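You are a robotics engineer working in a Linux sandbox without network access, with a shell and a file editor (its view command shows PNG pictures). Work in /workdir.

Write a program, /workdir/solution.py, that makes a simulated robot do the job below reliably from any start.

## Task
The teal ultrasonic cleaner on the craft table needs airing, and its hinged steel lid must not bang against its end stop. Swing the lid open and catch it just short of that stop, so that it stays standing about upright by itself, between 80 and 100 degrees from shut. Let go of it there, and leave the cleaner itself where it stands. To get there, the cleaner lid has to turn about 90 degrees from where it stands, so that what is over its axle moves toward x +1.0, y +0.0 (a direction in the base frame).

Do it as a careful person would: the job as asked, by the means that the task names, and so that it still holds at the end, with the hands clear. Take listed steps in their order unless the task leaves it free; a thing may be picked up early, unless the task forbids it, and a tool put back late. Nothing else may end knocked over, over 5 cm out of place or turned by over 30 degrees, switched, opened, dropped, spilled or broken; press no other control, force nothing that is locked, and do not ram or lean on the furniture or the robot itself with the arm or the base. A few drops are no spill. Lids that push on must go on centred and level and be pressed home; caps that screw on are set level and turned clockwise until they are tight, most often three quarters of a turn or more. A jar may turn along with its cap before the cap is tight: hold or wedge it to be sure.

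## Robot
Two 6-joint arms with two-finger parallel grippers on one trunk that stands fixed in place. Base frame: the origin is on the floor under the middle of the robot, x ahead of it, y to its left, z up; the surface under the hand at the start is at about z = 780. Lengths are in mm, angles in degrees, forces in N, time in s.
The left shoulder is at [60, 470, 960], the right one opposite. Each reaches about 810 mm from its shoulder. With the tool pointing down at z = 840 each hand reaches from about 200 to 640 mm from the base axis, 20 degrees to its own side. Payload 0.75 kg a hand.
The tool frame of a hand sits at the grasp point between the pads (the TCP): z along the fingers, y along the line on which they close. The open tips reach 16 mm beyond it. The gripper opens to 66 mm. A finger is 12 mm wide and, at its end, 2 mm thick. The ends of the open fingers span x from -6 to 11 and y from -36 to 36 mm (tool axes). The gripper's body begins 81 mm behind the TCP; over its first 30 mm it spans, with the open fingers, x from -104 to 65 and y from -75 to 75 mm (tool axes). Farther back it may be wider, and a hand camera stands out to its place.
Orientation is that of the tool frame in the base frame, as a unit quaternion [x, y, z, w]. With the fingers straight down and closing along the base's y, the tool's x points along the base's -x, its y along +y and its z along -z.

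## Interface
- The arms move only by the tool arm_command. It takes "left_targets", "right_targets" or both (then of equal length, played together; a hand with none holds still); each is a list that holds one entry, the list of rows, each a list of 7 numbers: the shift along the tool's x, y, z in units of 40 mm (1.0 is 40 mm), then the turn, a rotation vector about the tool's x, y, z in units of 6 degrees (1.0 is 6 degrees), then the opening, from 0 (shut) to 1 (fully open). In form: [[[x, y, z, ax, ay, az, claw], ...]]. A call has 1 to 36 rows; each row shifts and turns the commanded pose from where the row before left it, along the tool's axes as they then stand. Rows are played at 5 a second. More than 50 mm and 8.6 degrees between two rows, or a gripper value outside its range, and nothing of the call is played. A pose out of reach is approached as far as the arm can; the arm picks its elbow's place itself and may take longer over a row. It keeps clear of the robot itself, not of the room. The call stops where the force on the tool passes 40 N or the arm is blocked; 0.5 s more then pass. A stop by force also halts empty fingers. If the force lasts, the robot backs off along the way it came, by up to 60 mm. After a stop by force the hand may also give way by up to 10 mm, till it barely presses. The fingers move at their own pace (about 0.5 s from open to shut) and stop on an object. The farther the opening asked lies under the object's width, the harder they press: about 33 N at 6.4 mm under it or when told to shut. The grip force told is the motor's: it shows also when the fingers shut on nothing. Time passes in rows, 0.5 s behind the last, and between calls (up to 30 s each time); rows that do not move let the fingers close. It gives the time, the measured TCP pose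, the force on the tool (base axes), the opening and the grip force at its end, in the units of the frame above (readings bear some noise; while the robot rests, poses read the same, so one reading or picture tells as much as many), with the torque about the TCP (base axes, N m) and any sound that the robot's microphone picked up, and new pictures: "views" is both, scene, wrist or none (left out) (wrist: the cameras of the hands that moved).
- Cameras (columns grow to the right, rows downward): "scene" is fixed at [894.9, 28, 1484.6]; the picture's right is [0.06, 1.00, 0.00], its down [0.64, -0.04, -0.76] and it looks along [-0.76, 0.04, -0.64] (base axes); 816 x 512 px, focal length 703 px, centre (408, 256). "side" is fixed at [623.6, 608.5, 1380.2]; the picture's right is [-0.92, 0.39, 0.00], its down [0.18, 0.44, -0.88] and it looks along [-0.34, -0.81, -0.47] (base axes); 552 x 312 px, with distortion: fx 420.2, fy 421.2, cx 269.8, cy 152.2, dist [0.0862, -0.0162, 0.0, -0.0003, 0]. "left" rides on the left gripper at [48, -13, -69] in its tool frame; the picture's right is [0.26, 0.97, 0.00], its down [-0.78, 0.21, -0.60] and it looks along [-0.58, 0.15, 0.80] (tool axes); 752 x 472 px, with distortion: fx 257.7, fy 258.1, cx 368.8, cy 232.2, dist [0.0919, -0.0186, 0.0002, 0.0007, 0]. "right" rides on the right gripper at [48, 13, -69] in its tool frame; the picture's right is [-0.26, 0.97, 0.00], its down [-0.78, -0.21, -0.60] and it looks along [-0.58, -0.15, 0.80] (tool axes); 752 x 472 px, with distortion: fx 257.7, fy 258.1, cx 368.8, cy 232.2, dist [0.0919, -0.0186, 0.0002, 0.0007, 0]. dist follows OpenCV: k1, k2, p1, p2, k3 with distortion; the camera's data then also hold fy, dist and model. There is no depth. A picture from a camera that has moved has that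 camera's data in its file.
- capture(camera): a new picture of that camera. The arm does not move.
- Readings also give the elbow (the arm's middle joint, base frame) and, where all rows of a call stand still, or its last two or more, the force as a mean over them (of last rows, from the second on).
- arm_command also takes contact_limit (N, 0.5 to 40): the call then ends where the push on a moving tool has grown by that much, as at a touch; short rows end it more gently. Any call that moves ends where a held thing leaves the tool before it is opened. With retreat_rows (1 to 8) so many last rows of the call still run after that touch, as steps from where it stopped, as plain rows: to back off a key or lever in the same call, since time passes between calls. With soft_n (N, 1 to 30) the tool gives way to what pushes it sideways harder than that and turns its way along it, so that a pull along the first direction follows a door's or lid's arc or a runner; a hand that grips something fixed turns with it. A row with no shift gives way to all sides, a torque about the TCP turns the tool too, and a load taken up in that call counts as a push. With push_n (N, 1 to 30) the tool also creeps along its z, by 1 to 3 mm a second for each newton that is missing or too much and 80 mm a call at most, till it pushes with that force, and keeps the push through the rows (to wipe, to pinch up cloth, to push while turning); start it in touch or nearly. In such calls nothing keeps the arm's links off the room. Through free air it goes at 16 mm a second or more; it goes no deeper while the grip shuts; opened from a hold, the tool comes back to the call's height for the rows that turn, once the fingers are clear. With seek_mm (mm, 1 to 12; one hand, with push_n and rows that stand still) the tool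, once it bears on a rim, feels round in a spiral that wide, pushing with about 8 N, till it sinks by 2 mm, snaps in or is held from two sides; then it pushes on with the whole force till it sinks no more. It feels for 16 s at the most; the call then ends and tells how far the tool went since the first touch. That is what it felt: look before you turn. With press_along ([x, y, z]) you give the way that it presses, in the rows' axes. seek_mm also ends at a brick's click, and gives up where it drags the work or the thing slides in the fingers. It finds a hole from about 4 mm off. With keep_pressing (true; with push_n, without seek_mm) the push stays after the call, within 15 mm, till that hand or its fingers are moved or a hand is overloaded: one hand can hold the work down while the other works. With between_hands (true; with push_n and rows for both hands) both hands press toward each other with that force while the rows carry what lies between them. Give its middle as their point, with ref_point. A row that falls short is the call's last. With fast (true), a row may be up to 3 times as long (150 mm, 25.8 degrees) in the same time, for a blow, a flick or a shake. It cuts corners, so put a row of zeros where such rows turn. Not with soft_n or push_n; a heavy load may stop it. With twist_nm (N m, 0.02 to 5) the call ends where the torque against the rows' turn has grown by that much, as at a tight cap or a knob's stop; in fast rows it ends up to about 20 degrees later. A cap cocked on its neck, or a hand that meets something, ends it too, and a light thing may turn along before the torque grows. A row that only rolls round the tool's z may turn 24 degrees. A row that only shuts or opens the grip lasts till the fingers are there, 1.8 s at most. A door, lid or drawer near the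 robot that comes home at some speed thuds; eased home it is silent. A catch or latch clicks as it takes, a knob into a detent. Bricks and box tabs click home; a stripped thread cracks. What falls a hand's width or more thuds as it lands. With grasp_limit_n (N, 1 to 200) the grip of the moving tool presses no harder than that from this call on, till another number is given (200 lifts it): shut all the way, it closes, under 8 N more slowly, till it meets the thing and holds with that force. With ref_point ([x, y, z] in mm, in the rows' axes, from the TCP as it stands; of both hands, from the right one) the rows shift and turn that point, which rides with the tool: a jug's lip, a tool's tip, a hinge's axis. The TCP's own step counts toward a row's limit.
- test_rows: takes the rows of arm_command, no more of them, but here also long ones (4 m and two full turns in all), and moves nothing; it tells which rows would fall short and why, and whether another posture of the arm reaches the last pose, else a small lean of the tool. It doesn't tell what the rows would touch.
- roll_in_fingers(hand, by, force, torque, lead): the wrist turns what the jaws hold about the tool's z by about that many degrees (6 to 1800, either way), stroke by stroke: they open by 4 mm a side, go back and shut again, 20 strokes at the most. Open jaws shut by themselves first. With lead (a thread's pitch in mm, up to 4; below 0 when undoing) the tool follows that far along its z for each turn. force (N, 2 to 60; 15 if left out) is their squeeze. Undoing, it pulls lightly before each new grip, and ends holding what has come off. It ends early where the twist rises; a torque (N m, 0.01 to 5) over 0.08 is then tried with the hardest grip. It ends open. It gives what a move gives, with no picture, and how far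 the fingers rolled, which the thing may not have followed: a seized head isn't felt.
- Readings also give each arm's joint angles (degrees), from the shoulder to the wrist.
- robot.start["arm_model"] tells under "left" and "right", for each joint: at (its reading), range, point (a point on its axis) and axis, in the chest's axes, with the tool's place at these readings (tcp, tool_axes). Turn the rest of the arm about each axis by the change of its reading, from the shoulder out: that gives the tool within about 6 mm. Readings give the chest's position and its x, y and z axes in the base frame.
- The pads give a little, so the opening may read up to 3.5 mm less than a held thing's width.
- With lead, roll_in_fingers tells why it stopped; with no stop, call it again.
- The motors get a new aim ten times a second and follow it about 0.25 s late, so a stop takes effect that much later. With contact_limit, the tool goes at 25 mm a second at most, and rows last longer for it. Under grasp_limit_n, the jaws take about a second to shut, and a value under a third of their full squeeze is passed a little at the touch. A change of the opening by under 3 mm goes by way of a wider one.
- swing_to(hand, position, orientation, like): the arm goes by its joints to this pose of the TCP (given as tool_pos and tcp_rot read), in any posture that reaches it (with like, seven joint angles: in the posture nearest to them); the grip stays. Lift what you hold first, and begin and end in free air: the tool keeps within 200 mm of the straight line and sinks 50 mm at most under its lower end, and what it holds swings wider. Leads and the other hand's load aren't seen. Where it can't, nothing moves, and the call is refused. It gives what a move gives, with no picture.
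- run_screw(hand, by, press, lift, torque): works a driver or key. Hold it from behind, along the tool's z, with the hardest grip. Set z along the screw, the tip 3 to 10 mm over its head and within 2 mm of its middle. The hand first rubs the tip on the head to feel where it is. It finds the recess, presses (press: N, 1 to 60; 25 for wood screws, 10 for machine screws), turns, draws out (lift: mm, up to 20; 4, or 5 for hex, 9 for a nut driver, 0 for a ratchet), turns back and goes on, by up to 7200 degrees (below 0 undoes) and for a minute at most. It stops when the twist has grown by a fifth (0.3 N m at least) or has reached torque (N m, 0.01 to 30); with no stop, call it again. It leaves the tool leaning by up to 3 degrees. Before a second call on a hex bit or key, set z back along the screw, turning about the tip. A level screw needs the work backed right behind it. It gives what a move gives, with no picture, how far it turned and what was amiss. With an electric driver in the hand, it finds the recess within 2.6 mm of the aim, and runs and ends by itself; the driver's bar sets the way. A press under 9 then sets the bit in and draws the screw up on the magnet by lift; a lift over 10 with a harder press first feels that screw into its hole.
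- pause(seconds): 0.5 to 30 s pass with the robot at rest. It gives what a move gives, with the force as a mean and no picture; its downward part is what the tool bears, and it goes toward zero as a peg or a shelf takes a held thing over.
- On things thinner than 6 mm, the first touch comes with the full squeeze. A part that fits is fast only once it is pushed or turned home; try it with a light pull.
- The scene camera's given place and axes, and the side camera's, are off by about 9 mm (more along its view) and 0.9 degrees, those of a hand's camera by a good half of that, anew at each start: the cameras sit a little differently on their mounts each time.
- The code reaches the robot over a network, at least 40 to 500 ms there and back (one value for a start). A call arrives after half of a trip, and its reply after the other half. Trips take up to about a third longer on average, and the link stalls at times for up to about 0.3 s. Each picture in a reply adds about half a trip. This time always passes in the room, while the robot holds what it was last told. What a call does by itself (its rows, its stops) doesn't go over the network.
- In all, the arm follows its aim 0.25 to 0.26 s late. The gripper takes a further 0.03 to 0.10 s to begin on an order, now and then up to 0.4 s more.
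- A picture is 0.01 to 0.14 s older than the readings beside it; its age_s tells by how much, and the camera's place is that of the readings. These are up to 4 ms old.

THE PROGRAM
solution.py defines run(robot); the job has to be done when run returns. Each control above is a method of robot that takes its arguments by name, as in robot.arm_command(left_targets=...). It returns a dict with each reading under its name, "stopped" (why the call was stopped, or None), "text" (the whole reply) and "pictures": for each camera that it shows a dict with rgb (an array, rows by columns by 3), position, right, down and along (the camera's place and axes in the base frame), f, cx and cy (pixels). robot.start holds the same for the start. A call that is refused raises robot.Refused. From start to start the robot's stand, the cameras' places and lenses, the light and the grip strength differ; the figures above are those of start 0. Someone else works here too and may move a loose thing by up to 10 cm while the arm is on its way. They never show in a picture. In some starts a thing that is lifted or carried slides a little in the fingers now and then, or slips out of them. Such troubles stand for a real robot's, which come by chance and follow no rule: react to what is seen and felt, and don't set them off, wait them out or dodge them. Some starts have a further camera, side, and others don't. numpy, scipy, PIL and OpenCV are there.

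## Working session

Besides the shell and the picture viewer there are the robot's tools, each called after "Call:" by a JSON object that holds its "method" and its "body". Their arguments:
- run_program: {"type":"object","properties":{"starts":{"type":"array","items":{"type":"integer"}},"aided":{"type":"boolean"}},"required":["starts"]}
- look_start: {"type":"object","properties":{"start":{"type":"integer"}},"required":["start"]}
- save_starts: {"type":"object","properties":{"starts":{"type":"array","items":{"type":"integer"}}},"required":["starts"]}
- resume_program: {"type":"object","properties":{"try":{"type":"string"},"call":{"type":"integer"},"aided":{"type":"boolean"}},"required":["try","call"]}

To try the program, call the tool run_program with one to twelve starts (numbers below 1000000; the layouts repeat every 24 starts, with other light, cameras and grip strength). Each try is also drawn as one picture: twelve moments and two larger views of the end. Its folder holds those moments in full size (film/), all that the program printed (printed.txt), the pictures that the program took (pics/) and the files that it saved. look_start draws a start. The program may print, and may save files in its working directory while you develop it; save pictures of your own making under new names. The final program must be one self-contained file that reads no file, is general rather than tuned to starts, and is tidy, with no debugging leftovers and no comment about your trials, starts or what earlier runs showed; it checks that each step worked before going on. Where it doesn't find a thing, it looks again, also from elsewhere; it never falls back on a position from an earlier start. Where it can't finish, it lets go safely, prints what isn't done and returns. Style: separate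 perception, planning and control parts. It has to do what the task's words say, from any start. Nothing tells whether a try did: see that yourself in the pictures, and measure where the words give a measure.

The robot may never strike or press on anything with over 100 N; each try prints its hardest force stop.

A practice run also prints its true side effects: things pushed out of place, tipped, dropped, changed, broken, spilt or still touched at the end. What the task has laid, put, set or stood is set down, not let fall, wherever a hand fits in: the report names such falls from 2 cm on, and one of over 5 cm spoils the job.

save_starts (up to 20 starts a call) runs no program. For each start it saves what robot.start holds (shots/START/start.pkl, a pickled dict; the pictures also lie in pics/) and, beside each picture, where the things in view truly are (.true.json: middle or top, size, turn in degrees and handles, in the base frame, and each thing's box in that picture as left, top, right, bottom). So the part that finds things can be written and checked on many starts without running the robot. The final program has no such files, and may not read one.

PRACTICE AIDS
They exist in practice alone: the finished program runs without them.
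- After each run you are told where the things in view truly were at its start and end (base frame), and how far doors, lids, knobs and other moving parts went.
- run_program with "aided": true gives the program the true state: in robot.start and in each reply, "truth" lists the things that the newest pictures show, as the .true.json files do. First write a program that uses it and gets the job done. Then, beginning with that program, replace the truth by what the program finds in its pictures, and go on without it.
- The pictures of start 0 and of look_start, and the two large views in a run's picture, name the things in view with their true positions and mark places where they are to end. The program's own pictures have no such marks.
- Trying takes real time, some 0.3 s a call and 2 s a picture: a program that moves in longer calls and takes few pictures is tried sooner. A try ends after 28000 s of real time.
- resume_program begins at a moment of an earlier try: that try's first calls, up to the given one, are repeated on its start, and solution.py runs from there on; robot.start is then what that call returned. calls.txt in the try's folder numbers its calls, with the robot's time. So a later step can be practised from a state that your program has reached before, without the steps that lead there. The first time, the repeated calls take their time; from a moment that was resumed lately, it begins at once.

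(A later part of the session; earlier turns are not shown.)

View /workdir/pics/z.png

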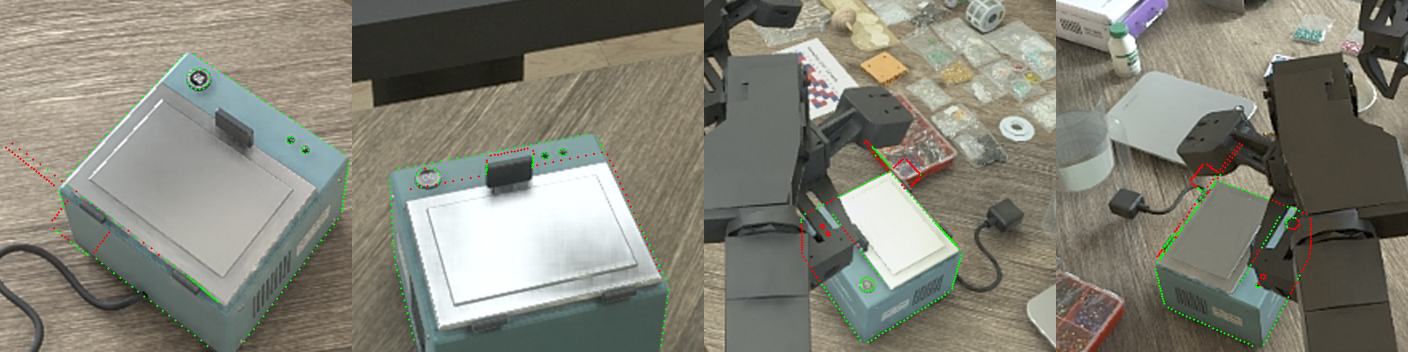

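```bash
cd /workdir && ls -la . dev data && cat dev/main.py
```

```text
.:
total 36
drwxr-xr-x  8 agent agent 4096 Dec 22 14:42 .
drwxr-xr-x 22 root  root  4096 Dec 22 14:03 ..
drwxr-xr-x  2 agent agent 4096 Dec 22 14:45 data
drwxr-xr-x  3 agent agent 4096 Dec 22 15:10 dev
drwxr-xr-x  2 agent agent 4096 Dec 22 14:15 pics
drwxr-xr-x 10 agent agent 4096 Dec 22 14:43 runs
drwxr-xr-x 42 agent agent 4096 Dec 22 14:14 shots
-rw-r--r--  1 agent agent 2893 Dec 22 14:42 solution.py
drwxr-xr-x  3 agent agent 4096 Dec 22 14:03 start0

data:
total 153532
drwxr-xr-x 2 agent agent     4096 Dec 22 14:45 .
drwxr-xr-x 8 agent agent     4096 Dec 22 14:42 ..
-rw-r--r-- 1 agent agent 45733097 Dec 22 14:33 a_6725.pkl
-rw-r--r-- 1 agent agent     1839 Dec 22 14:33 a_6725.txt
-rw-r--r-- 1 agent agent 45729922 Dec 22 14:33 a_7833.pkl
-rw-r--r-- 1 agent agent     1823 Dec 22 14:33 a_7833.txt
-rw-r--r-- 1 agent agent 65726075 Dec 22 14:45 b_6725.pkl
-rw-r--r-- 1 agent agent     2247 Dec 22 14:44 b_6725.txt

dev:
total 480
drwxr-xr-x 3 agent agent   4096 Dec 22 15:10 .
drwxr-xr-x 8 agent agent   4096 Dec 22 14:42 ..
drwxr-xr-x 2 agent agent   4096 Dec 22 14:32 __pycache__
-rw-r--r-- 1 agent agent   2221 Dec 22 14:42 aided1.py
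-rw-r--r-- 1 agent agent   1056 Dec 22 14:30 an.py
-rw-r--r-- 1 agent agent   4631 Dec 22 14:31 ctl.py
-rw-r--r-- 1 agent agent 116103 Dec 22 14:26 id_2683.pkl
-rw-r--r-- 1 agent agent 116103 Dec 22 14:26 id_2770.pkl
-rw-r--r-- 1 agent agent 116103 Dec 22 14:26 id_2956.pkl
-rw-r--r-- 1 agent agent    760 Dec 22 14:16 k2.py
-rw-r--r-- 1 agent agent   1557 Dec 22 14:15 kin.py
-rw-r--r-- 1 agent agent   2317 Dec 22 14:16 lib.py
-rw-r--r-- 1 agent agent  35868 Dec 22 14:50 main.py
-rwxr-xr-x 1 agent agent    321 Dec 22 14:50 mk.sh
-rw-r--r-- 1 agent agent    737 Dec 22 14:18 mont.py
-rw-r--r-- 1 agent agent  12458 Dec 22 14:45 per.py
-rw-r--r-- 1 agent agent   2397 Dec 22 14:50 rec.py
-rw-r--r-- 1 agent agent    695 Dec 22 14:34 t1.py
-rw-r--r-- 1 agent agent   1443 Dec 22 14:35 t2.py
-rw-r--r-- 1 agent agent   2071 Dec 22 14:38 t3.py
-rw-r--r-- 1 agent agent   3230 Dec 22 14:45 t4.py
-rw-r--r-- 1 agent agent    747 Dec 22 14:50 t5.py
-rw-r--r-- 1 agent agent    345 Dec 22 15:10 t6.py
-rw-r--r-- 1 agent agent    588 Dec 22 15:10 viz.py
"""Open the lid of the teal ultrasonic cleaner and leave it standing upright.

The hinge holds the lid by friction, and the arm cannot follow the tab round its whole arc.
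So one hand lifts the lid part of the way by its tab, then carries it on from below with
its fingertips, slowing down and measuring before it comes upright.

Lengths are in mm, angles in degrees, poses are 4 x 4 matrices. The cleaner's frame has its
origin in the middle of the hinge, x from the tab toward the hinge, y along it and z up.
"""
from dataclasses import dataclass

import cv2
import numpy as np
from numpy.linalg import inv, norm
from scipy.spatial.transform import Rotation


class Setback(Exception):
    """A step did not work out; the job may be taken up again after a fresh look."""


# ======================================================================================
# Geometry
# ======================================================================================

def frame(turn=(0, 0, 0), shift=(0, 0, 0)):
    """The pose with this rotation vector and this origin."""
    pose = np.eye(4)
    pose[:3, :3] = Rotation.from_rotvec(np.array(turn, float), degrees=True).as_matrix()
    pose[:3, 3] = shift
    return pose


def frame_of_axes(axes, origin):
    return frame(Rotation.from_matrix(np.transpose(axes)).as_rotvec(degrees=True), origin)


def turn_of(pose):
    return Rotation.from_matrix(pose[:3, :3]).as_rotvec(degrees=True)


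def heading(pose):
    return np.degrees(np.arctan2(pose[1, 0], pose[0, 0]))


def swing(angle):
    """The lid's frame in the cleaner's."""
    return frame((0, angle, 0))


def apply(pose, points):
    return np.asarray(points, float) @ pose[:3, :3].T + pose[:3, 3]


def unit(vectors):
    return vectors / norm(vectors, axis=-1, keepdims=True)


def grid(*axes):
    return np.stack(np.meshgrid(*axes), -1).reshape(-1, len(axes))


def between(start, end, step, turn_step):
    """Evenly spaced poses after start, up to and including end."""
    turn, shift = turn_of(inv(start) @ end), end[:3, 3] - start[:3, 3]
    count = int(np.ceil(max(1, norm(shift) / step, norm(turn) / turn_step)))
    shares = np.arange(1, count + 1) / count
    return [frame(shift=shift * share) @ start @ frame(turn * share) for share in shares]


# ======================================================================================
# Perception: outlines of the cleaner and of the fingers, fitted to the pictures
# ======================================================================================

# How the inside of an outline differs from its outside, as weights on (teal, brightness).
TEAL, NOT_TEAL, DARK, ANY = (1, 0), (-1, 0), (0, -0.3), (0, 0)


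@dataclass
class Outline:
    """Points on edges, each with the edge's direction, the way out, its look and its part."""
    points: np.ndarray
    along: np.ndarray
    out: np.ndarray
    look: np.ndarray
    part: np.ndarray

    @staticmethod
    def edge(points, along, out, look, part):
        ones = np.ones((len(points), 1))
        return Outline(points, ones * along, ones * out, ones * look, np.full(len(points), part))

    @staticmethod
    def join(outlines):
        return Outline(*map(np.concatenate, zip(*(vars(o).values() for o in outlines))))

    def __getitem__(self, keep):
        return Outline(*(field[keep] for field in vars(self).values()))

    def moved(self, pose):
        turn = pose[:3, :3].T
        return Outline(apply(pose, self.points), self.along @ turn, self.out @ turn,
                       self.look, self.part)

    def on_lid(self):
        return np.isin(self.part, ("lid", "tab"))


class Box:
    """A box with rounded edges; counts gives the points on an edge along x, y and z."""

    def __init__(self, part, low, high, radius, counts, look):
        self.middle, self.half = np.add(high, low) / 2, np.subtract(high, low) / 2
        self.part, self.radius, self.counts, self.look = part, radius, counts, look

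    def outline(self, eye):
        core, edges = self.half - self.radius, []
        for axis, along in enumerate(np.eye(3)):
            steps = np.linspace(-1, 1, 2 * self.counts[axis] + 1)[1::2] * core[axis]
            for corner in np.roll(grid([0], [-1, 1], [-1, 1]), axis, 1):
                middle = self.middle + corner * core
                out = unit(np.cross(along, middle - eye))
                out *= np.sign(out @ corner)
                if np.all(out * corner >= 0):
                    points = middle + self.radius * out + np.outer(steps, along)
                    edges.append(Outline.edge(points, along, out, self.look, self.part))
        return Outline.join(edges)

    def in_line(self, eye, points, within=0.995):
        """Which lines of sight meet the box within this share of the way to their point."""
        core, rays = self.half - 0.3 * self.radius, points - eye + 1e-9
        a, b = (self.middle - core - eye) / rays, (self.middle + core - eye) / rays
        enter, leave = np.minimum(a, b).max(1), np.maximum(a, b).min(1)
        return (enter < leave) & (enter < within) & (leave > 0)


TABLE_Z, HINGE_HEIGHT, DECK_Z, END_STOP = 780, 99, -4, 105
BODY = Box("body", (-140.2, -74, -95.4), (0, 74, DECK_Z), 4.2, (24, 24, 14), TEAL)
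LID = Box("lid", (-105, -68.6, -2.6), (-4.6, 68.6, 1.3), 0.5, (20, 24, 0), ANY)
TAB = Box("tab", (-104.4, -15.6, 1.3), (-99.6, 15.6, 20.9), 2.1, (2, 12, 8), DARK)
KEY_TOP, KEY_RADIUS = (-124, -50, -2), 8.1
LAMPS, LAMP_RADIUS = ((-125, 32.2, -4.3), (-125, 45.1, -4.3)), 2.3
TANK_RIM = np.linspace((-104.7, -52, DECK_Z), (-104.7, 52, DECK_Z), 20)

# The corners of a fingertip in the tool's frame, and the edges that lead back from them.
TIP_NEAR, NEAR_EDGE = np.array([9.1, 0, 16.5]), np.array([0.23, 0.33, -1])
TIP_FAR, FAR_EDGE = np.array([-1.5, 0, 16.5]), np.array([-0.18, 0, -1])
FULL_OPENING = 66


def ring(part, middle, radius, normal, count, look):
    first = unit(np.cross((0, 1, 0), normal))
    angles = np.arange(count)[:, None] * 2 * np.pi / count
    out = np.cos(angles) * first + np.sin(angles) * np.cross(normal, first)
    return Outline.edge(middle + radius * out, np.cross(normal, out), out, look, part)


def cleaner_outline(eye, angle):
    """The cleaner's edges that can be seen from eye, with the lid at this angle."""
    key = ring("deck", KEY_TOP, KEY_RADIUS, (0, 0, 1), 16, NOT_TEAL)
    key.points[np.sum(key.out * (eye - key.points), 1) > 0, 2] = DECK_Z
    fixed = [BODY.outline(eye), key]
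    fixed += [ring("deck", lamp, LAMP_RADIUS, unit(eye - lamp), 6, DARK) for lamp in LAMPS]
    if eye[0] < TANK_RIM[0, 0]:
        fixed.append(Outline.edge(TANK_RIM, (0, 1, 0), (-1, 0, 0), NOT_TEAL, "deck"))

    lid_eye = apply(swing(-angle), eye)
    lid, tab = LID.outline(lid_eye), TAB.outline(lid_eye)
    if angle < 5:
        over_body = BODY.in_line(eye, lid.points, np.inf)
        lid.look[over_body] = NOT_TEAL
        lid = lid[~over_body | (lid.points[:, 2] > 0)]
    else:
        lid = lid[lid.points[:, 0] < -12]
    moving = Outline.join([lid, tab[tab.points[:, 2] > 3.3]]).moved(swing(angle))

    outline = Outline.join(fixed + [moving[~BODY.in_line(eye, moving.points)]])
    for box in (LID, TAB):
        hidden = box.in_line(lid_eye, apply(swing(-angle), outline.points))
        outline = outline[~hidden | (outline.part == box.part)]
    return outline


def finger_outline(side, lengths):
    """The edges of the open finger on the tool's +y or -y side, this far back from its tip."""
    mirror, offset = np.array([1, side, 1]), np.array([0, side * FULL_OPENING / 2, 0])
    near, far = TIP_NEAR + offset, TIP_FAR + offset
    edges = ((np.linspace(near, far, 14)[2:-2], (1, 0, 0), (0, -1, 1)),
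             (near + np.outer(lengths, NEAR_EDGE * mirror), NEAR_EDGE, (1, 1, 0)),
             (far + np.outer(lengths, FAR_EDGE), FAR_EDGE, (-1, -1, 0)))
    return Outline.join(Outline.edge(points, mirror * along, mirror * out, DARK, "finger")
                        for points, along, out in edges)


class View:
    """A picture with its camera; mount is a hand camera's pose in the tool's frame."""

    def __init__(self, picture, mount=None):
        self.pose = frame_of_axes([picture[key] for key in ("right", "down", "along")],
                                  picture["position"])
        self.focal = np.array([picture["f"], picture.get("fy", picture["f"])])
        self.centre = np.array([picture["cx"], picture["cy"]])
        self.dist = picture.get("dist", np.zeros(5))
        smooth = cv2.GaussianBlur(picture["rgb"].astype(np.float32), (0, 0), 0.8)
        red, green, blue = np.log(smooth + 12).transpose(2, 0, 1)
        self.maps = np.dstack([(green + blue) / 2 - red, (red + green + blue) / 3])
        self.usable = np.zeros(red.shape, np.uint8)
        self.usable[4:-4, 4:-4] = 1
        if mount is not None:
            for side in (1, -1):
                finger = finger_outline(side, np.linspace(0, 60, 5)).moved(inv(mount))
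                hull = cv2.convexHull(self.project(finger.points).astype(np.int32))
                cv2.fillConvexPoly(self.usable, hull, 0)
                cv2.polylines(self.usable, [hull], True, 0, 11)

    def project(self, points):
        """Pixels of points that are given in the camera's frame."""
        x, y = np.moveaxis(points[..., :2] / np.maximum(points[..., 2:], 1), -1, 0)
        k1, k2, p1, p2, k3 = self.dist
        r2 = np.minimum(x * x + y * y, 3)
        gain = 1 + r2 * (k1 + r2 * (k2 + r2 * k3))
        bent = [x * gain + 2 * p1 * x * y + p2 * (r2 + 2 * x * x),
                y * gain + 2 * p2 * x * y + p1 * (r2 + 2 * y * y)]
        return self.centre + self.focal * np.stack(bent, -1)

    def ray(self, pixel):
        """The rough direction of a pixel in the base frame."""
        return self.pose[:3, :3] @ np.append((pixel - self.centre) / self.focal, 1)

    def shows(self, pixels):
        limit = np.array(self.usable.shape[::-1]) - 1
        column, row = np.moveaxis(np.clip(pixels, 0, limit).astype(int), -1, 0)
        return self.usable[row, column] > 0

    def sample(self, pixels):
        return cv2.remap(self.maps, pixels.astype(np.float32), None, cv2.INTER_LINEAR,
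                         borderMode=cv2.BORDER_REPLICATE)

    def trace(self, outline):
        """An outline's pixels and their outward normals."""
        pixels = self.project(outline.points)
        normals = unit(self.project(outline.points + 0.1 * outline.along) - pixels + 1e-9)
        normals = normals[:, ::-1] * (1, -1)
        outward = self.project(outline.points + 0.1 * outline.out) - pixels
        return pixels, normals * np.sign(np.sum(normals * outward, 1, keepdims=True))


def contrast(steps, look):
    """How well steps in (teal, brightness) across an edge agree with its look."""
    any_step = 0.7 * np.hypot(steps[..., 0], 0.3 * steps[..., 1])
    return np.where(look.any(-1), np.sum(steps * look, -1), any_step)


def match_edges(view, outline, reach):
    """For each point, the pixels outward to the best edge within reach, and its weight."""
    pixels, normals = view.trace(outline)
    offsets = np.arange(-reach - 3, reach + 4)
    probes = pixels[:, None] + offsets[:, None] * normals[:, None]
    values = view.sample(probes)
    steps = (values[:, :-4] + values[:, 1:-3] - values[:, 3:-1] - values[:, 4:]) / 2
    strength = contrast(steps, outline.look[:, None]) * view.shows(probes[:, 2:-2])
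    before, here, after = strength[:, :-2], strength[:, 1:-1], strength[:, 2:]
    peaks, offsets = here * (here >= before) * (here > after), offsets[3:-3]
    best = np.arange(len(pixels)), np.argmax(peaks * np.exp(-(offsets / reach) ** 2), 1)
    fine = (before - after) / np.minimum(2 * (before - 2 * here + after), -1e-6)
    return offsets[best[1]] + np.clip(fine[best], -0.5, 0.5), np.clip(peaks[best] / 0.08, 0, 1)


def edges_found(view, outline):
    """For each point of an outline, from 0 to 1, whether the picture has its edge there."""
    offsets, weights = match_edges(view, outline, 3)
    return weights * (np.abs(offsets) < 1.6)


def best_move(view, outline, moves, gap):
    """The move (in the camera's frame) that lays the outline best on the picture."""
    normals = view.trace(outline)[1]
    pixels = view.project(outline.points @ moves[:, :3, :3].transpose(0, 2, 1)
                          + moves[:, None, :3, 3])
    steps = view.sample(pixels - gap * normals) - view.sample(pixels + gap * normals)
    scores = np.clip(contrast(steps, outline.look), -0.05, 0.2) * view.shows(pixels)
    return moves[np.argmax(scores.sum(1))]


def fit_outline(view, outline_at, place, state, spread, reaches):
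    """Robust least squares for the state; spread is its likely distance from zero.

    outline_at(state) picks the edges, place(outline, state) puts them in the camera's frame.
< truncated lines 339-519 >
...        return joints, True
            step = np.linalg.solve(jacobian.T @ jacobian + 1e-4 * np.eye(6), jacobian.T @ miss)
            joints = joints + step * min(1, 15 / np.abs(step).max())
        return joints, False

    def follow(self, poses, joints):
        """The joint angles along the poses, or None if one is not well within reach."""
        least_bend = min(self.ELBOW_LEAST, joints[self.ELBOW] - 3)
        track = []
        for pose in poses:
            joints, reached = self.inverse(pose, joints)
            room = np.minimum(joints - self.range[:, 0], self.range[:, 1] - joints).min()
            if not reached or room < self.MARGIN or joints[self.ELBOW] < least_bend:
                return None
            track.append(joints)
        return track


def hand_pose(place, tilt, tool_point=(0, 0, 0)):
    """The tool with tool_point at place, its fingers tilted forward from straight down."""
    return frame((0, 180 - tilt, 0), place) @ frame(shift=np.negative(tool_point))


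def overview_poses():
    """Poses from which the hand's camera sees all of the cleaner, the best first."""
    return [hand_pose((-205, 0, 110), 32), hand_pose((-230, 0, 120), 42),
            hand_pose((-260, 0, 110), 50)]


def pinch_pose(angle, tilt, tab_point=TAB_POINT):
    """The hand on the tab; it turns half as far as the lid, the tab pivots for the rest."""
    return hand_pose(apply(swing(angle), tab_point), tilt - angle / 2, PINCH_POINT)


def approach_poses(angle, tilt):
    """The stations on the way to the tab, with the pinch as the last."""
    pinch = pinch_pose(angle, tilt)
    return [frame(shift=(0, 0, rise)) @ pinch @ frame(shift=(0, 0, -back))
            for back, rise in ((60, 12), (26, 3), (0, 0))]


def lift_poses(angle, tilt, tab_point=TAB_POINT):
    return [pinch_pose(a, tilt, tab_point) for a in np.linspace(angle, LIFTED, 16)[1:]]


def leave_tab_pose(pose):
    """Clear of the tab and above the lid's plane, with the wrist drawn toward the robot."""
    return frame(shift=(-24, 0, 32)) @ pose @ frame((0, -12, 0))


def before_gap_pose():
    """In front of the opening, where the camera sees the deck and the lid's underside."""
    return hand_pose((-165, 0, 45), PUSH_TILT, TIP_FAR)


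def push_poses(start, end):
    angles = np.linspace(start, end, int(abs(end - start) / 2) + 2)[1:]
    return [hand_pose(apply(swing(angle), PUSH_POINT), PUSH_TILT, TIP_FAR) for angle in angles]


def parking_pose(side):
    return hand_pose((230, 300 if side == "left" else -300, 1100), 0)


def search_poses(side):
    """Poses in the base frame from which a hand's camera sees its half of the table."""
    sign = 1 if side == "left" else -1
    return [hand_pose((x, sign * y, 1060), 30) for x, y in ((260, 200), (260, 40), (360, 120))]


# ======================================================================================
# Control
# ======================================================================================

class Arm:
    """Moves one hand to true poses, making up for joint friction and for reading errors."""
    # How far a joint's aim has to lead it when it turns backward (first row) and forward.
    LEADS = ((-0.25, -1.6, -0.6, -0.5, -0.3, -0.35), (0.15, 0.6, 0.65, 0.4, 0.25, 0.45))

    def __init__(self, robot, side):
        self.robot, self.side, self.reply = robot, side, robot.start
        self.kinematics = Kinematics(robot.start, side)
        self.leads = np.array(self.LEADS)
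        self.aim, self.claw = self.read_pose(), 1.0
        self.mount = None
        self.shift_error, self.turn_error = np.zeros(3), np.zeros(3)

    def reading(self, name):
        return self.reply[f"{self.side}_{name}"]

    def read_pose(self):
        turn = Rotation.from_quat(self.reading("tcp_rot")).as_rotvec(degrees=True)
        return frame(turn, self.reading("tool_pos"))

    def joints(self, pose):
        near = np.array(self.reading("joint angles"))[self.kinematics.used]
        return self.kinematics.inverse(pose, near)[0]

    def as_read(self, pose, sign=1):
        """What the robot reads when the hand is truly at this pose (sign -1: the reverse)."""
        turned = frame(sign * self.turn_error) @ pose
        return frame(turn_of(turned), pose[:3, 3] + sign * self.shift_error)

    def pose(self):
        return self.as_read(self.read_pose(), -1)

    def is_at(self, pose):
        """Learn the readings' error from the hand's true pose."""
        self.shift_error = self.read_pose()[:3, 3] - pose[:3, 3]
        self.turn_error = turn_of(self.read_pose() @ inv(pose))

    def track(self, poses, step=25):
        path = [self.read_pose()]
        for pose in poses:
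            path += between(path[-1], self.as_read(pose), step, step / 4)
        return self.kinematics.follow(path[1:], self.joints(path[0]))

    def move(self, poses, step=25):
        """Go through the poses, by at most step mm a row."""
        track = self.track(poses, step)
        if track is None:
            raise Setback("the next pose is out of reach")
        joints = first = self.joints(self.read_pose())
        lead, aims = self.joints(self.aim) - joints, []
        for target in track:
            lead = np.clip(lead + 6 * (target - joints) * np.ptp(self.leads, axis=0), *self.leads)
            joints = target
            aims.append(self.kinematics.forward(joints + lead)[0])
        self.play(aims)
        shortfall = np.clip(joints - self.joints(self.read_pose()), -0.4, 0.4)
        self.leads += 0.7 * shortfall * (lead == self.leads) * (np.abs(joints - first) > 0.5)

    def grip(self, claw, force):
        self.claw = claw
        self.play([self.aim] * 3, grasp_limit_n=force)

    def play(self, aims, **options):
        rows = []
        for aim in aims:
            for pose in between(self.aim, aim, 45, 8):
                step, self.aim = inv(self.aim) @ pose, pose
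                rows.append([*(step[:3, 3] / 40).tolist(), *(turn_of(step) / 6).tolist(), self.claw])
        for first in range(0, len(rows), 36):
            targets = {f"{self.side}_targets": [rows[first:first + 36]]}
            self.reply = self.robot.arm_command(**targets, **options)
            if self.reply["stopped"]:
                self.aim = self.read_pose()
                raise Setback(f"the {self.side} arm was stopped: {self.reply['stopped']}")

    def view(self):
        """A new picture from the hand's camera, at the place where the hand is thought to be."""
        self.reply = self.robot.capture(camera=self.side)
        picture = self.reply["pictures"][self.side]
        if self.mount is None:
            plain = View(picture)
            self.mount = calibrate_mount(plain, inv(self.read_pose()) @ plain.pose)
            if self.mount is None:
                return None
        view = View(picture, self.mount)
        view.pose = self.pose() @ self.mount
        return view


class LidJob:
    """Looks, takes the step that the lid's angle calls for, and looks again."""
    ROUNDS = 8
    PINCH_FORCE, TAB_WIDTHS = 8, (27, 36)
    FIRST_LOOK, NEXT_LOOK = Doubt((54, 54, 36), 8, 4), Doubt((18, 18, 12), 0, 1.5)

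    def __init__(self, robot):
        self.robot = robot
        self.arms = {side: Arm(robot, side) for side in ("left", "right")}
        self.arm = None
        self.cleaner, self.angle = None, 0.0
        self.fixed_camera, self.fixed_pose = None, None

    def run(self):
        trouble = "the lid is not upright yet"
        for _ in range(self.ROUNDS):
            try:
                if self.cleaner is None:
                    self.locate()
                self.survey()
                if self.angle >= UPRIGHT_RANGE[0]:
                    return self.report()
                if self.angle < ROOM_BELOW:
                    self.lift_by_tab()
                self.carry_upright()
            except Setback as setback:
                trouble = str(setback)
                print(f"Setback: {trouble}.")
                self.withdraw()
        print(f"Not done: {trouble}. The lid was last seen at {self.angle:.0f} degrees.")

    def report(self):
        if self.angle <= UPRIGHT_RANGE[1]:
            print(f"Done: the lid stands by itself at {self.angle:.1f} degrees.")
        else:
            print(f"Not done: the lid stands at {self.angle:.1f} degrees, too far back.")

    # ---- finding and measuring

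    def locate(self):
        """Find the cleaner on the table and give the job to the nearer arm."""
        for camera, view in self.search_views():
            seen = view and find_cleaner(view, self.angle, 4 if camera in self.arms else 1)
            if seen:
                break
        else:
            raise Setback("the cleaner is not to be seen")
        pose = view.pose @ seen.pose
        self.cleaner, self.angle = frame((0, 0, heading(pose)), pose[:3, 3]), seen.angle
        if camera not in self.arms:
            self.fixed_camera, self.fixed_pose = camera, seen.pose
        near, far = ("left", "right") if pose[1, 3] > 0 else ("right", "left")
        self.arm = self.arms[near]
        self.arms[far].move([parking_pose(far)])
        print(f"The cleaner's hinge is at {pose[:3, 3].round()}; the {near} hand opens it.")

    def search_views(self):
        """The fixed cameras, then the same with the hands aside, then the hands' cameras."""
        fixed = [camera for camera in ("scene", "side") if camera in self.robot.start["pictures"]]
        for camera in fixed:
            yield camera, self.fixed_view(camera)
        for side, arm in self.arms.items():
            arm.is_at(arm.read_pose())
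            arm.move([parking_pose(side)])
        for camera in fixed:
            yield camera, self.fixed_view(camera)
        for side, arm in self.arms.items():
            for pose in search_poses(side):
                arm.move([pose])
                yield side, arm.view()
            arm.move([parking_pose(side)])

    def fixed_view(self, camera):
        return View(self.robot.capture(camera=camera)["pictures"][camera])

    def measure(self, doubt, angle_doubt):
        """Measure the lid and the hand against the cleaner; False if the picture is unclear."""
        view = self.arm.view()
        seen = view and sight_cleaner(view, inv(view.pose) @ self.cleaner, self.angle, doubt,
                                      angle_doubt)
        if not seen or seen.lid_support < 0.4:
            return False
        hand = inv(self.arm.mount @ seen.pose)
        # A turn about the vertical beyond what the readings can be off is the cleaner's own.
        yaw = heading(self.arm.read_pose() @ inv(self.cleaner @ hand))
        self.cleaner = self.cleaner @ frame((0, 0, yaw - np.clip(yaw, -7, 7)))
        self.arm.is_at(self.cleaner @ hand)
        self.angle = seen.angle
        return True

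    def confirm(self, angle_doubt):
        if not self.measure(self.NEXT_LOOK, angle_doubt):
            raise Setback("the cleaner does not look as expected")

    def survey(self):
        """Measure from well clear of the lid, from other places too if need be."""
        for pose in overview_poses():
            if self.can_reach([pose]):
                self.move([pose])
                if self.measure(self.FIRST_LOOK, END_STOP):
                    return print(f"The lid is at {self.angle:.1f} degrees.")
        self.cleaner = None
        raise Setback("the hand's camera does not show the cleaner")

    def angle_from_afar(self, expected):
        """The lid's angle as the fixed camera sees it, or None."""
        if self.fixed_camera is None:
            return None
        seen = sight_cleaner(self.fixed_view(self.fixed_camera), self.fixed_pose, expected,
                             Doubt((6, 6, 0), 0, 0.3), 12)
        return seen.angle if seen and seen.lid_support > 0.5 else None

    # ---- moving, in the cleaner's frame

    def hand(self):
        return inv(self.cleaner) @ self.arm.pose()

    def can_reach(self, poses):
        return self.arm.track([self.cleaner @ pose for pose in poses]) is not None

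    def move(self, poses, step=25):
        self.arm.move([self.cleaner @ pose for pose in poses], step)

    def lift_by_tab(self):
        tilt = self.choose_tilt()
        self.reach_tab(tilt)
        self.arm.grip(0.0, self.PINCH_FORCE)
        self.check_hold("the fingers missed the tab")
        held = apply(swing(-self.angle) @ self.hand(), PINCH_POINT)
        self.move(lift_poses(self.angle, tilt, held))
        self.angle = LIFTED
        self.check_hold("the tab slipped out of the fingers")
        self.arm.grip(1.0, 200)
        self.move([leave_tab_pose(self.hand())], 10)

    def choose_tilt(self):
        """The steepest tilt of the hand at which the arm reaches the whole lift."""
        for tilt in (50, 58, 66, 74):
            path = approach_poses(self.angle, tilt) + lift_poses(self.angle, tilt)
            if self.can_reach(path + [leave_tab_pose(path[-1])]):
                return tilt
        raise Setback("the tab is out of reach")

    def reach_tab(self, tilt):
        """Close in on the tab, correcting at each station, until it lies between the pads."""
        for station, step in ((0, 25), (1, 10), (2, 5), (2, 5), (2, 5), (2, 5)):
            self.move([approach_poses(self.angle, tilt)[station]], step)
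            self.confirm(3)
            miss = apply(swing(-self.angle) @ self.hand(), PINCH_POINT) - TAB_POINT
            if station == 2 and np.all(np.abs(miss) < (3, 1.8, 3)):
                return
        if norm(miss) > 5:
            raise Setback("the hand does not settle on the tab")

    def check_hold(self, complaint):
        if not self.TAB_WIDTHS[0] < self.arm.reading("grip_width") < self.TAB_WIDTHS[1]:
            raise Setback(complaint)

    def carry_upright(self):
        """Guide the lid up from below; pause short of upright to measure what is left."""
        self.move([before_gap_pose()])
        self.confirm(20)
        if self.angle < ROOM_BELOW:
            raise Setback("the lid is too low for the fingers to get under it")
        below, pause = self.angle - 11, max(self.angle, UPRIGHT - 12)
        self.move(push_poses(below, below)[-1:], 12)
        self.move(push_poses(below, pause))
        self.angle = self.angle_from_afar(pause) or pause + 2
        self.move(push_poses(pause, pause + min(UPRIGHT - self.angle, 18)), 1.5)
        self.angle = UPRIGHT
        self.move([frame(shift=(-50, 0, 0)) @ self.hand()], 10)

    def withdraw(self):
        """Let go and back off along the fingers, as far as the arm can."""
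        if self.arm is None:
            return
        try:
            self.arm.grip(1.0, 200)
            for back in (50, 35, 20):
                clear = self.arm.pose() @ frame((0, -10, 0), (0, 0, -back))
                if self.arm.track([clear]):
                    return self.arm.move([clear], 10)
        except Setback as setback:
            print(f"Setback while backing off: {setback}.")


def run(robot):
    LidJob(robot).run()
```

```bash
cd /workdir && for f in dev/mk.sh dev/rec.py dev/t5.py dev/t6.py dev/viz.py dev/mont.py; do echo "=== $f"; cat $f; done
```

```text
=== dev/mk.sh
#!/bin/bash
cd /workdir; (cat dev/main.py; sed "s/TAG/$1/g" dev/rec.py) > solution.py
if [ -n "$2" ]; then python3 - "$2" <<'P'
import sys
s=open('/workdir/solution.py').read();h=open(sys.argv[1]).read()
open('/workdir/solution.py','w').write(s.replace('    #HOOK\n',''.join('    '+l+'\n' for l in h.splitlines())))
P
fi
=== dev/rec.py


# ---- development recorder
import pickle, time as _time, os as _os
_run = run
class _Proxy:
    def __init__(s, r): s.r, s.start, s.Refused, s.last, s.truth = r, r.start, r.Refused, None, {}
    def __getattr__(s, name):
        def call(**k):
            L = getattr(s.r, name)(**k); s.last = L
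            if L.get('pictures'):
                for t in L.get('truth', []): s.truth[t['name']] = t
            return L
        return call
def run(robot):
    global print, sight_cleaner
    key = int(robot.start['pictures']['scene']['position'][0] * 10)
    out = open(f'/workdir/data/TAG_{key}.txt', 'w'); log = []; P = _Proxy(robot)
    np.set_printoptions(precision=1, suppress=True)
    def print(*a): out.write(' '.join(map(str, a)) + '\n'); out.flush()
    job = LidJob(P); _sight = sight_cleaner
    def sight_cleaner(view, guess, angle, doubt, angle_doubt=END_STOP):
        s = _sight(view, guess, angle, doubt, angle_doubt)
        (cam, pic), = P.last['pictures'].items()
        l, c = P.truth.get('cleaner lid', {}), P.truth.get('ultrasonic cleaner', {})
        mount = job.arms[cam].mount if cam in job.arms else None
        log.append(dict(cam=cam, pic=dict(pic), mount=mount, guess=guess, angle=angle, doubt=tuple(vars(doubt).values()), angle_doubt=angle_doubt, true=l.get('now'), pivot=l.get('pivot'), pose=s and s.pose, time=P.last['time']))
        msg = f"  {P.last['time']:5.1f} {cam:5} true {l.get('now')} {c.get('centre')} {c.get('yaw')} "
        if s:
            D = inv(guess) @ s.pose
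            msg += f"seen {s.angle:.1f} sup {s.body_support:.2f} {s.lid_support:.2f} d {apply(D, [-100,0,0]) - [-100,0,0]} {turn_of(D)}"
            if mount is not None: msg += f" pinch {apply(swing(-s.angle) @ inv(mount @ s.pose), PINCH_POINT) - TAB_POINT}"
        print(msg)
        return s
    _grip = Arm.grip
    def grip(s, claw, force):
        w = s.reading('grip_width'); _grip(s, claw, force)
        print('  grip', w, '->', s.reading('grip_width'), s.reading('finger_force'), 'elbow', s.reading('joint angles')[3], s.reading('contact_force'))
        if 'truth' in robot.start:
            P.capture(camera='scene'); print('   ', P.truth['cleaner lid']['now'], P.truth['ultrasonic cleaner']['centre'], P.truth['ultrasonic cleaner']['yaw'])
    Arm.grip = grip
    #HOOK
    try: job.run()
    finally: pickle.dump(log, open(f'/workdir/data/TAG_{key}.pkl', 'wb'))
=== dev/t5.py
import sys,pickle,json,time;sys.path.insert(0,'dev')
from main import *
np.set_printoptions(precision=1,suppress=True,linewidth=170)
for cam in sys.argv[1:]:
    E=[];t=time.time();miss=[]
    for s in range(40):
        d=pickle.load(open(f'shots/{s}/start.pkl','rb'))
        piv=json.load(open(f'shots/{s}/pics/000_scene.true.json'))['things'][0]['pivot']
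        v=View(d['pictures'][cam]);r=find_cleaner(v,0,1)
        if r: T=v.pose@r.pose;E.append([s,*(T[:3,3]-piv),heading(T),r.angle,r.body_support*100,r.lid_support*100])
        else: miss.append(s)
    E=np.array(E);print(cam,'miss',miss,'t',(time.time()-t)/40);print(E.mean(0),E.std(0),E.min(0),E.max(0),sep='\n')
    print(E[(np.abs(E[:,1:4]).max(1)>30)|(E[:,5]>3)|(abs(E[:,4])>3)])
=== dev/t6.py
import sys,pickle;sys.path.insert(0,'dev')
from viz import *
from mont import mont
ims=[]
for s,cam in ((17,'scene'),(23,'scene'),(1,'side'),(26,'side')):
    p=pickle.load(open(f'shots/{s}/start.pkl','rb'))['pictures'][cam];v=View(p);r=find_cleaner(v,0,1)
    ims.append(draw(v,p['rgb'],r.pose,r.angle,2,(440,440)))
mont(ims,'pics/z.png',4,.8)
=== dev/viz.py
from main import *
def draw(view,rgb,pose,angle,scale=2,size=(640,380)):
    o=visible_outline(view,pose,angle).moved(pose);hit=edges_found(view,o)
    im=cv2.resize((255*(rgb/255.)**.7).astype(np.uint8),None,fx=scale,fy=scale,interpolation=cv2.INTER_CUBIC)
    P=view.project(o.points)
    for p,h in zip(P,hit): cv2.circle(im,tuple(np.round((p+.5)*scale-.5).astype(int)),1,(0,255,0) if h>.5 else (255,0,0),-1)
    c=(P.min(0)+P.max(0))/2*scale;w,h=size
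    x0=int(np.clip(c[0]-w/2,0,max(0,im.shape[1]-w)));y0=int(np.clip(c[1]-h/2,0,max(0,im.shape[0]-h)))
    return im[y0:y0+h,x0:x0+w]
=== dev/mont.py
import sys
from PIL import Image,ImageDraw
def mont(files,out,cols=2,scale=1.0,crop=None):
    ims=[]
    for f in files:
        im=Image.open(f).convert('RGB') if isinstance(f,str) else Image.fromarray(f)
        if crop: im=im.crop(crop)
        im=im.resize((int(im.width*scale),int(im.height*scale)),Image.LANCZOS)
        if isinstance(f,str): ImageDraw.Draw(im).text((3,3),f[-34:],fill=(255,255,0))
        ims.append(im)
    w=max(i.width for i in ims);h=max(i.height for i in ims)
    M=Image.new('RGB',(w*cols,h*((len(ims)+cols-1)//cols)))
    for i,im in enumerate(ims): M.paste(im,(i%cols*w,i//cols*h))
    M.save(out)
if __name__=='__main__':
    mont(sys.argv[3:],'/workdir/pics/z.png',int(sys.argv[1]),float(sys.argv[2]))
```

```bash
cd /workdir && sed -n 255,445p dev/main.py; cat dev/t4.py
```

```text
    """For each point, the pixels outward to the best edge within reach, and its weight."""
    pixels, normals = view.trace(outline)
    offsets = np.arange(-reach - 3, reach + 4)
    probes = pixels[:, None] + offsets[:, None] * normals[:, None]
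    values = view.sample(probes)
    steps = (values[:, :-4] + values[:, 1:-3] - values[:, 3:-1] - values[:, 4:]) / 2
    strength = contrast(steps, outline.look[:, None]) * view.shows(probes[:, 2:-2])
    before, here, after = strength[:, :-2], strength[:, 1:-1], strength[:, 2:]
    peaks, offsets = here * (here >= before) * (here > after), offsets[3:-3]
    best = np.arange(len(pixels)), np.argmax(peaks * np.exp(-(offsets / reach) ** 2), 1)
    fine = (before - after) / np.minimum(2 * (before - 2 * here + after), -1e-6)
    return offsets[best[1]] + np.clip(fine[best], -0.5, 0.5), np.clip(peaks[best] / 0.08, 0, 1)


def edges_found(view, outline):
    """For each point of an outline, from 0 to 1, whether the picture has its edge there."""
    offsets, weights = match_edges(view, outline, 3)
    return weights * (np.abs(offsets) < 1.6)


def best_move(view, outline, moves, gap):
    """The move (in the camera's frame) that lays the outline best on the picture."""
    normals = view.trace(outline)[1]
    pixels = view.project(outline.points @ moves[:, :3, :3].transpose(0, 2, 1)
                          + moves[:, None, :3, 3])
    steps = view.sample(pixels - gap * normals) - view.sample(pixels + gap * normals)
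    scores = np.clip(contrast(steps, outline.look), -0.05, 0.2) * view.shows(pixels)
    return moves[np.argmax(scores.sum(1))]


def fit_outline(view, outline_at, place, state, spread, reaches):
    """Robust least squares for the state; spread is its likely distance from zero.

    outline_at(state) picks the edges, place(outline, state) puts them in the camera's frame.
    """
    prior = np.diag(np.array(spread, float) ** -2)
    for reach in reaches:
        outline = outline_at(state)
        if len(outline.points) < 10:
            break
        placed = place(outline, state)
        pixels, normals = view.trace(placed)
        offsets, weights = match_edges(view, placed, reach)
        nudged = np.array([view.project(place(outline, state + nudge).points)
                           for nudge in 0.01 * np.eye(len(state))])
        slopes = np.sum((nudged - pixels) * normals, -1) / 0.01
        change = np.zeros(len(state))
        for scale in np.geomspace(reach, max(1, reach / 6), 5):
            misfit = (offsets - change @ slopes) / scale
            weighted = slopes * weights / ((1 + misfit ** 2) * max(2, scale)) ** 2
            change = np.linalg.solve(weighted @ slopes.T + prior,
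                                     weighted @ offsets - prior @ state)
        state = state + change
    return state


def calibrate_mount(view, mount):
    """A hand camera's true pose in the tool's frame, from where it sees the open fingers."""
    fingers = Outline.join(finger_outline(side, np.linspace(2, 24, 16)) for side in (1, -1))
    fingers = fingers.moved(inv(mount))
    across = np.arange(-10, 11)
    shifts = grid(across, across, np.arange(-24, 25, 2))
    moves = np.tile(np.eye(4), (len(shifts), 1, 1))
    moves[:, :3, 3] = shifts

    def place(outline, state):
        return outline.moved(frame(state[3:], state[:3]))

    state = np.append(best_move(view, fingers, moves, 3)[:3, 3], np.zeros(3))
    state = fit_outline(view, lambda _: fingers, place, state, (3, 3, 7, 0.3, 0.3, 0.3),
                        (6, 4, 3, 3))
    if edges_found(view, place(fingers, state)).mean() < 0.7:
        return None
    return mount @ inv(frame(state[3:], state[:3]))


@dataclass
class Sighting:
    """The cleaner's pose in a camera's frame, the lid's angle, and the share of edges found."""
    pose: np.ndarray
    angle: float
    body_support: float
    lid_support: float


@dataclass
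class Doubt:
    """How far a guess of the cleaner's pose may be off."""
    shift: tuple
    yaw: float
    tilt: float


def visible_outline(view, pose, angle):
    outline = cleaner_outline(inv(pose)[:3, 3], angle)
    return outline[view.shows(view.project(apply(pose, outline.points)))]


def search_pose(view, guess, angle, doubt):
    """The best pose on a coarse grid round the guess."""
    outline = cleaner_outline(inv(guess)[:3, 3], angle)
    outline = outline[~outline.on_lid()].moved(guess)
    step = max(doubt.shift) / 9
    shifts = grid(*(np.arange(-(far // step), far // step + 1) * step for far in doubt.shift))
    yaws = np.arange(-(doubt.yaw // 8), doubt.yaw // 8 + 1) * 8
    turns = [frame((0, 0, yaw), BODY.middle) @ frame(shift=-BODY.middle) for yaw in yaws]
    moves = np.repeat(turns, len(shifts), 0)
    moves[:, :3, 3] += np.tile(shifts, (len(yaws), 1))
    return best_move(view, outline, guess @ moves @ inv(guess), 4) @ guess


def scan_lid(view, pose, angles):
    """The angle at which most of the lid's and the tab's edges are found."""
    def score(angle):
        outline = visible_outline(view, pose, angle)
        outline = outline[outline.on_lid()].moved(pose)
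        return edges_found(view, outline).sum() if len(outline.points) else 0

    return max(angles, key=score)


def refine(view, guess, angle, doubt, reaches, with_lid):
    """The pose and the lid's angle that fit the picture best, close to these."""
    def pose_at(state):
        return guess @ frame(state[3:6], state[:3])

    def outline_at(state):
        outline = visible_outline(view, pose_at(state), angle + state[6])
        lid = outline[outline.on_lid() & with_lid].moved(swing(-angle - state[6]))
        return Outline.join([outline[~outline.on_lid()], lid])

    def place(outline, state):
        lid = outline[outline.on_lid()].moved(swing(angle + state[6]))
        return Outline.join([outline[~outline.on_lid()], lid]).moved(pose_at(state))

    spread = (15, 15, 15, doubt.tilt, doubt.tilt, 4, 2)
    state = fit_outline(view, outline_at, place, np.zeros(7), spread, reaches)
    return pose_at(state), angle + state[6]


def sight_cleaner(view, guess, angle, doubt, angle_doubt=END_STOP):
    """Measure the cleaner and its lid near a guess; None if the body is not there."""
    pose = search_pose(view, guess, angle, doubt)
    pose = refine(view, pose, angle, doubt, (14, 10, 6, 4), False)[0]
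    angles = np.arange(max(0, angle - angle_doubt), min(END_STOP, angle + angle_doubt) + 0.1)
    pose, angle = refine(view, pose, scan_lid(view, pose, angles), doubt, (6, 4, 3), True)
    outline = visible_outline(view, pose, angle).moved(pose)
    on_lid = outline.on_lid()
    if np.sum(~on_lid) < 25:
        return None
    found = edges_found(view, outline)
    sighting = Sighting(pose, float(np.clip(angle, 0, END_STOP)), found[~on_lid].mean(),
                        found[on_lid].sum() / max(20, on_lid.sum()))
    return sighting if sighting.body_support > 0.55 else None


def find_cleaner(view, angle, tilt_doubt):
    """Look for the cleaner at the most teal places of a picture; None if it is not there."""
    teal = view.maps[..., 0]
    heat = cv2.GaussianBlur(np.maximum(teal - np.median(teal) - 0.2, 0) * view.usable, (0, 0), 20)
    hinge_z, sightings = TABLE_Z + HINGE_HEIGHT, []
    for _ in range(4):
        pixel = cv2.minMaxLoc(heat)[3]
        cv2.circle(heat, pixel, 60, 0, -1)
        eye, ray = view.pose[:3, 3], view.ray(pixel)
        if ray[2] < -0.1:
            x, y, _ = eye + ray * (hinge_z - 20 - eye[2]) / ray[2]
            guess = inv(view.pose) @ frame(shift=(x - BODY.middle[0], y, hinge_z))
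            guess = search_pose(view, guess, angle, Doubt((90, 90, 0), 48, tilt_doubt))
            sightings.append(sight_cleaner(view, guess, angle, Doubt((27, 27, 9), 8, tilt_doubt)))
    return max(filter(None, sightings), key=lambda seen: seen.body_support, default=None)


# ======================================================================================
# Planning: the arm's reach, and the hand's poses in the cleaner's frame
# ======================================================================================

UPRIGHT, UPRIGHT_RANGE = 90, (84, 97)
LIFTED, ROOM_BELOW = 36, 25          # the lid's angle after the lift; the least for fingers to fit
PINCH_POINT = np.array([3, 0, 10.5])  # between the pads, in the tool's frame
TAB_POINT = np.array([-101.5, 0, 15])  # where it holds the tab, in the lid's frame
PUSH_POINT = np.array([-80, 0, -2.3])  # where the fingertips bear on the lid from below
PUSH_TILT = 62


class Kinematics:
    """One arm's joint angles and tool poses, as the robot reads them."""
    ELBOW, ELBOW_LEAST, MARGIN = 2, 28, 4

    def __init__(self, start, side):
        model = start["arm_model"][side]
import sys,pickle,json,glob;sys.path.insert(0,'dev')
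from mont import mont
from per import *
np.set_printoptions(precision=2,suppress=True,linewidth=170)
S=[]
for s in range(40):
    d=pickle.load(open(f'shots/{s}/start.pkl','rb'))
    piv=json.load(open(f'shots/{s}/pics/000_scene.true.json'))['things'][0]['pivot']
    v=View(d['pictures']['scene']);S.append(dict(v=v,Tt=inv(v.pose)@frame(shift=piv),ang=0,k={},sp=np.array([9,9,9,1,1,1,.01])))
for f in sorted(glob.glob('data/[ab]_*.pkl')):
    st,log=pickle.load(open(f,'rb'));piv=st['truth'][0]['pivot']
    mounts={sd:calibrate(View(st['pictures'][sd]),nominal_mount(sd),66)[0] for sd in('left','right')}
    for tag,side,L in log:
        ang=[t for t in L['truth'] if t['name']=='cleaner lid'][0]['now']
        mount=mounts[side]
        if tag in('look','mid','near','back','pre','end','end2','look0','look1','look2') or 'side' in tag:
            v=View(L['pictures'][side]);S.append(dict(tag=f[5]+tag,v=v,Tt=inv(v.pose@inv(nominal_mount(side))@mount)@frame(shift=piv),ang=ang,k=dict(mount=mount),sp=np.array([30,30,30,5,5,5,.01])))
for s in S:
    a=np.arange(-30,31,5.);s['T']=coarse(s['v'],s['Tt'],s['ang'],grid(a,a,a) if s['k'] else grid(a,a,[0]),**s['k'])
names=[k for k in G if not k.startswith('f_') and k not in('key_z','tank_back','tank_half')]
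g=dict(G)
for it in range(7):
    H=np.zeros((len(names),)*2);b=np.zeros(len(names));hits=[]
    for s in S:
        v=s['v'];pl=placer(v,s['Tt'],g,**s['k']);D=inv(s['Tt'])@s['T']
        x,o,hit,m=fit(v,pl,np.r_[D[:3,3],turn_of(D),s['ang']],s['sp'],(20,12,8,5,4) if it<2 else (4,),np.r_[np.zeros(6),s['ang']])
        s['T']=T=s['Tt']@frame(x[3:6],x[:3]);s['o']=o;s['hit']=hit;s['x']=x;hits.append(hit.mean())
        o,mv=pl(x);vis=pl.vis;uv,n,off,w=match(v,o,5 if it<3 else 3);w=w/(1+(off/(3 if it<3 else 1))**2)
        Jx=np.array([np.sum((v.project(mv(x+d))-uv)*n,1)/.01 for d in np.eye(7)*.01]).T
        def jg(k):
            p=cleaner_outline(inv(T)[:3,3],x[6],{**g,k:g[k]+.001})[0].points
            return np.sum((v.project(apply(T,p[vis]))-uv)*n,1)/.001
        Jg=np.array([jg(k) for k in names]).T
        P=np.diag(s['sp']**-2.)*4
        A=Jx.T@(w[:,None]*Jx)+P;B=Jx.T@(w[:,None]*Jg);bx=Jx.T@(w*off)-P@np.r_[x[:6],0]
        H+=Jg.T@(w[:,None]*Jg)-B.T@np.linalg.solve(A,B);b+=Jg.T@(w*off)-B.T@np.linalg.solve(A,bx)
    P=np.eye(len(names))*.3
    for k in('half','key_x','key_y','tab_x'): P[names.index(k),names.index(k)]=1e4
    dg=np.linalg.solve(H+P,b+P@np.array([G[k]-g[k] for k in names]))
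    for k,dv in zip(names,dg): g[k]+=dv
    g['r']=max(g['r'],.5);g['tab_r']=np.clip(g['tab_r'],.3,g['tab_t']-.3)
    print(np.round(np.sort(hits)[[0,3,20]],2),{k:round(float(g[k]),1) for k in names})
X=np.array([s['x'] for s in S[:40]]);print(X.mean(0),X.std(0))
def crop(s):
    im=draw(s['v'],s['o'],s['hit'],2);c=s['v'].project(s['o'].points).mean(0)*2
    x0=int(np.clip(c[0]-350,0,im.shape[1]-700));y0=int(np.clip(c[1]-200,0,im.shape[0]-400));return im[y0:y0+400,x0:x0+700]
for s in S[40:]: print(s['tag'],round(s['hit'].mean(),2),s['x'][:6].round(0),end='; ')
T={s['tag']:s for s in S[40:]}
mont([crop(T[i]) for i in ('bsideshut1','bsideshut2','bnear','anear','apre','blook2')],'pics/z.png',2,1)
```

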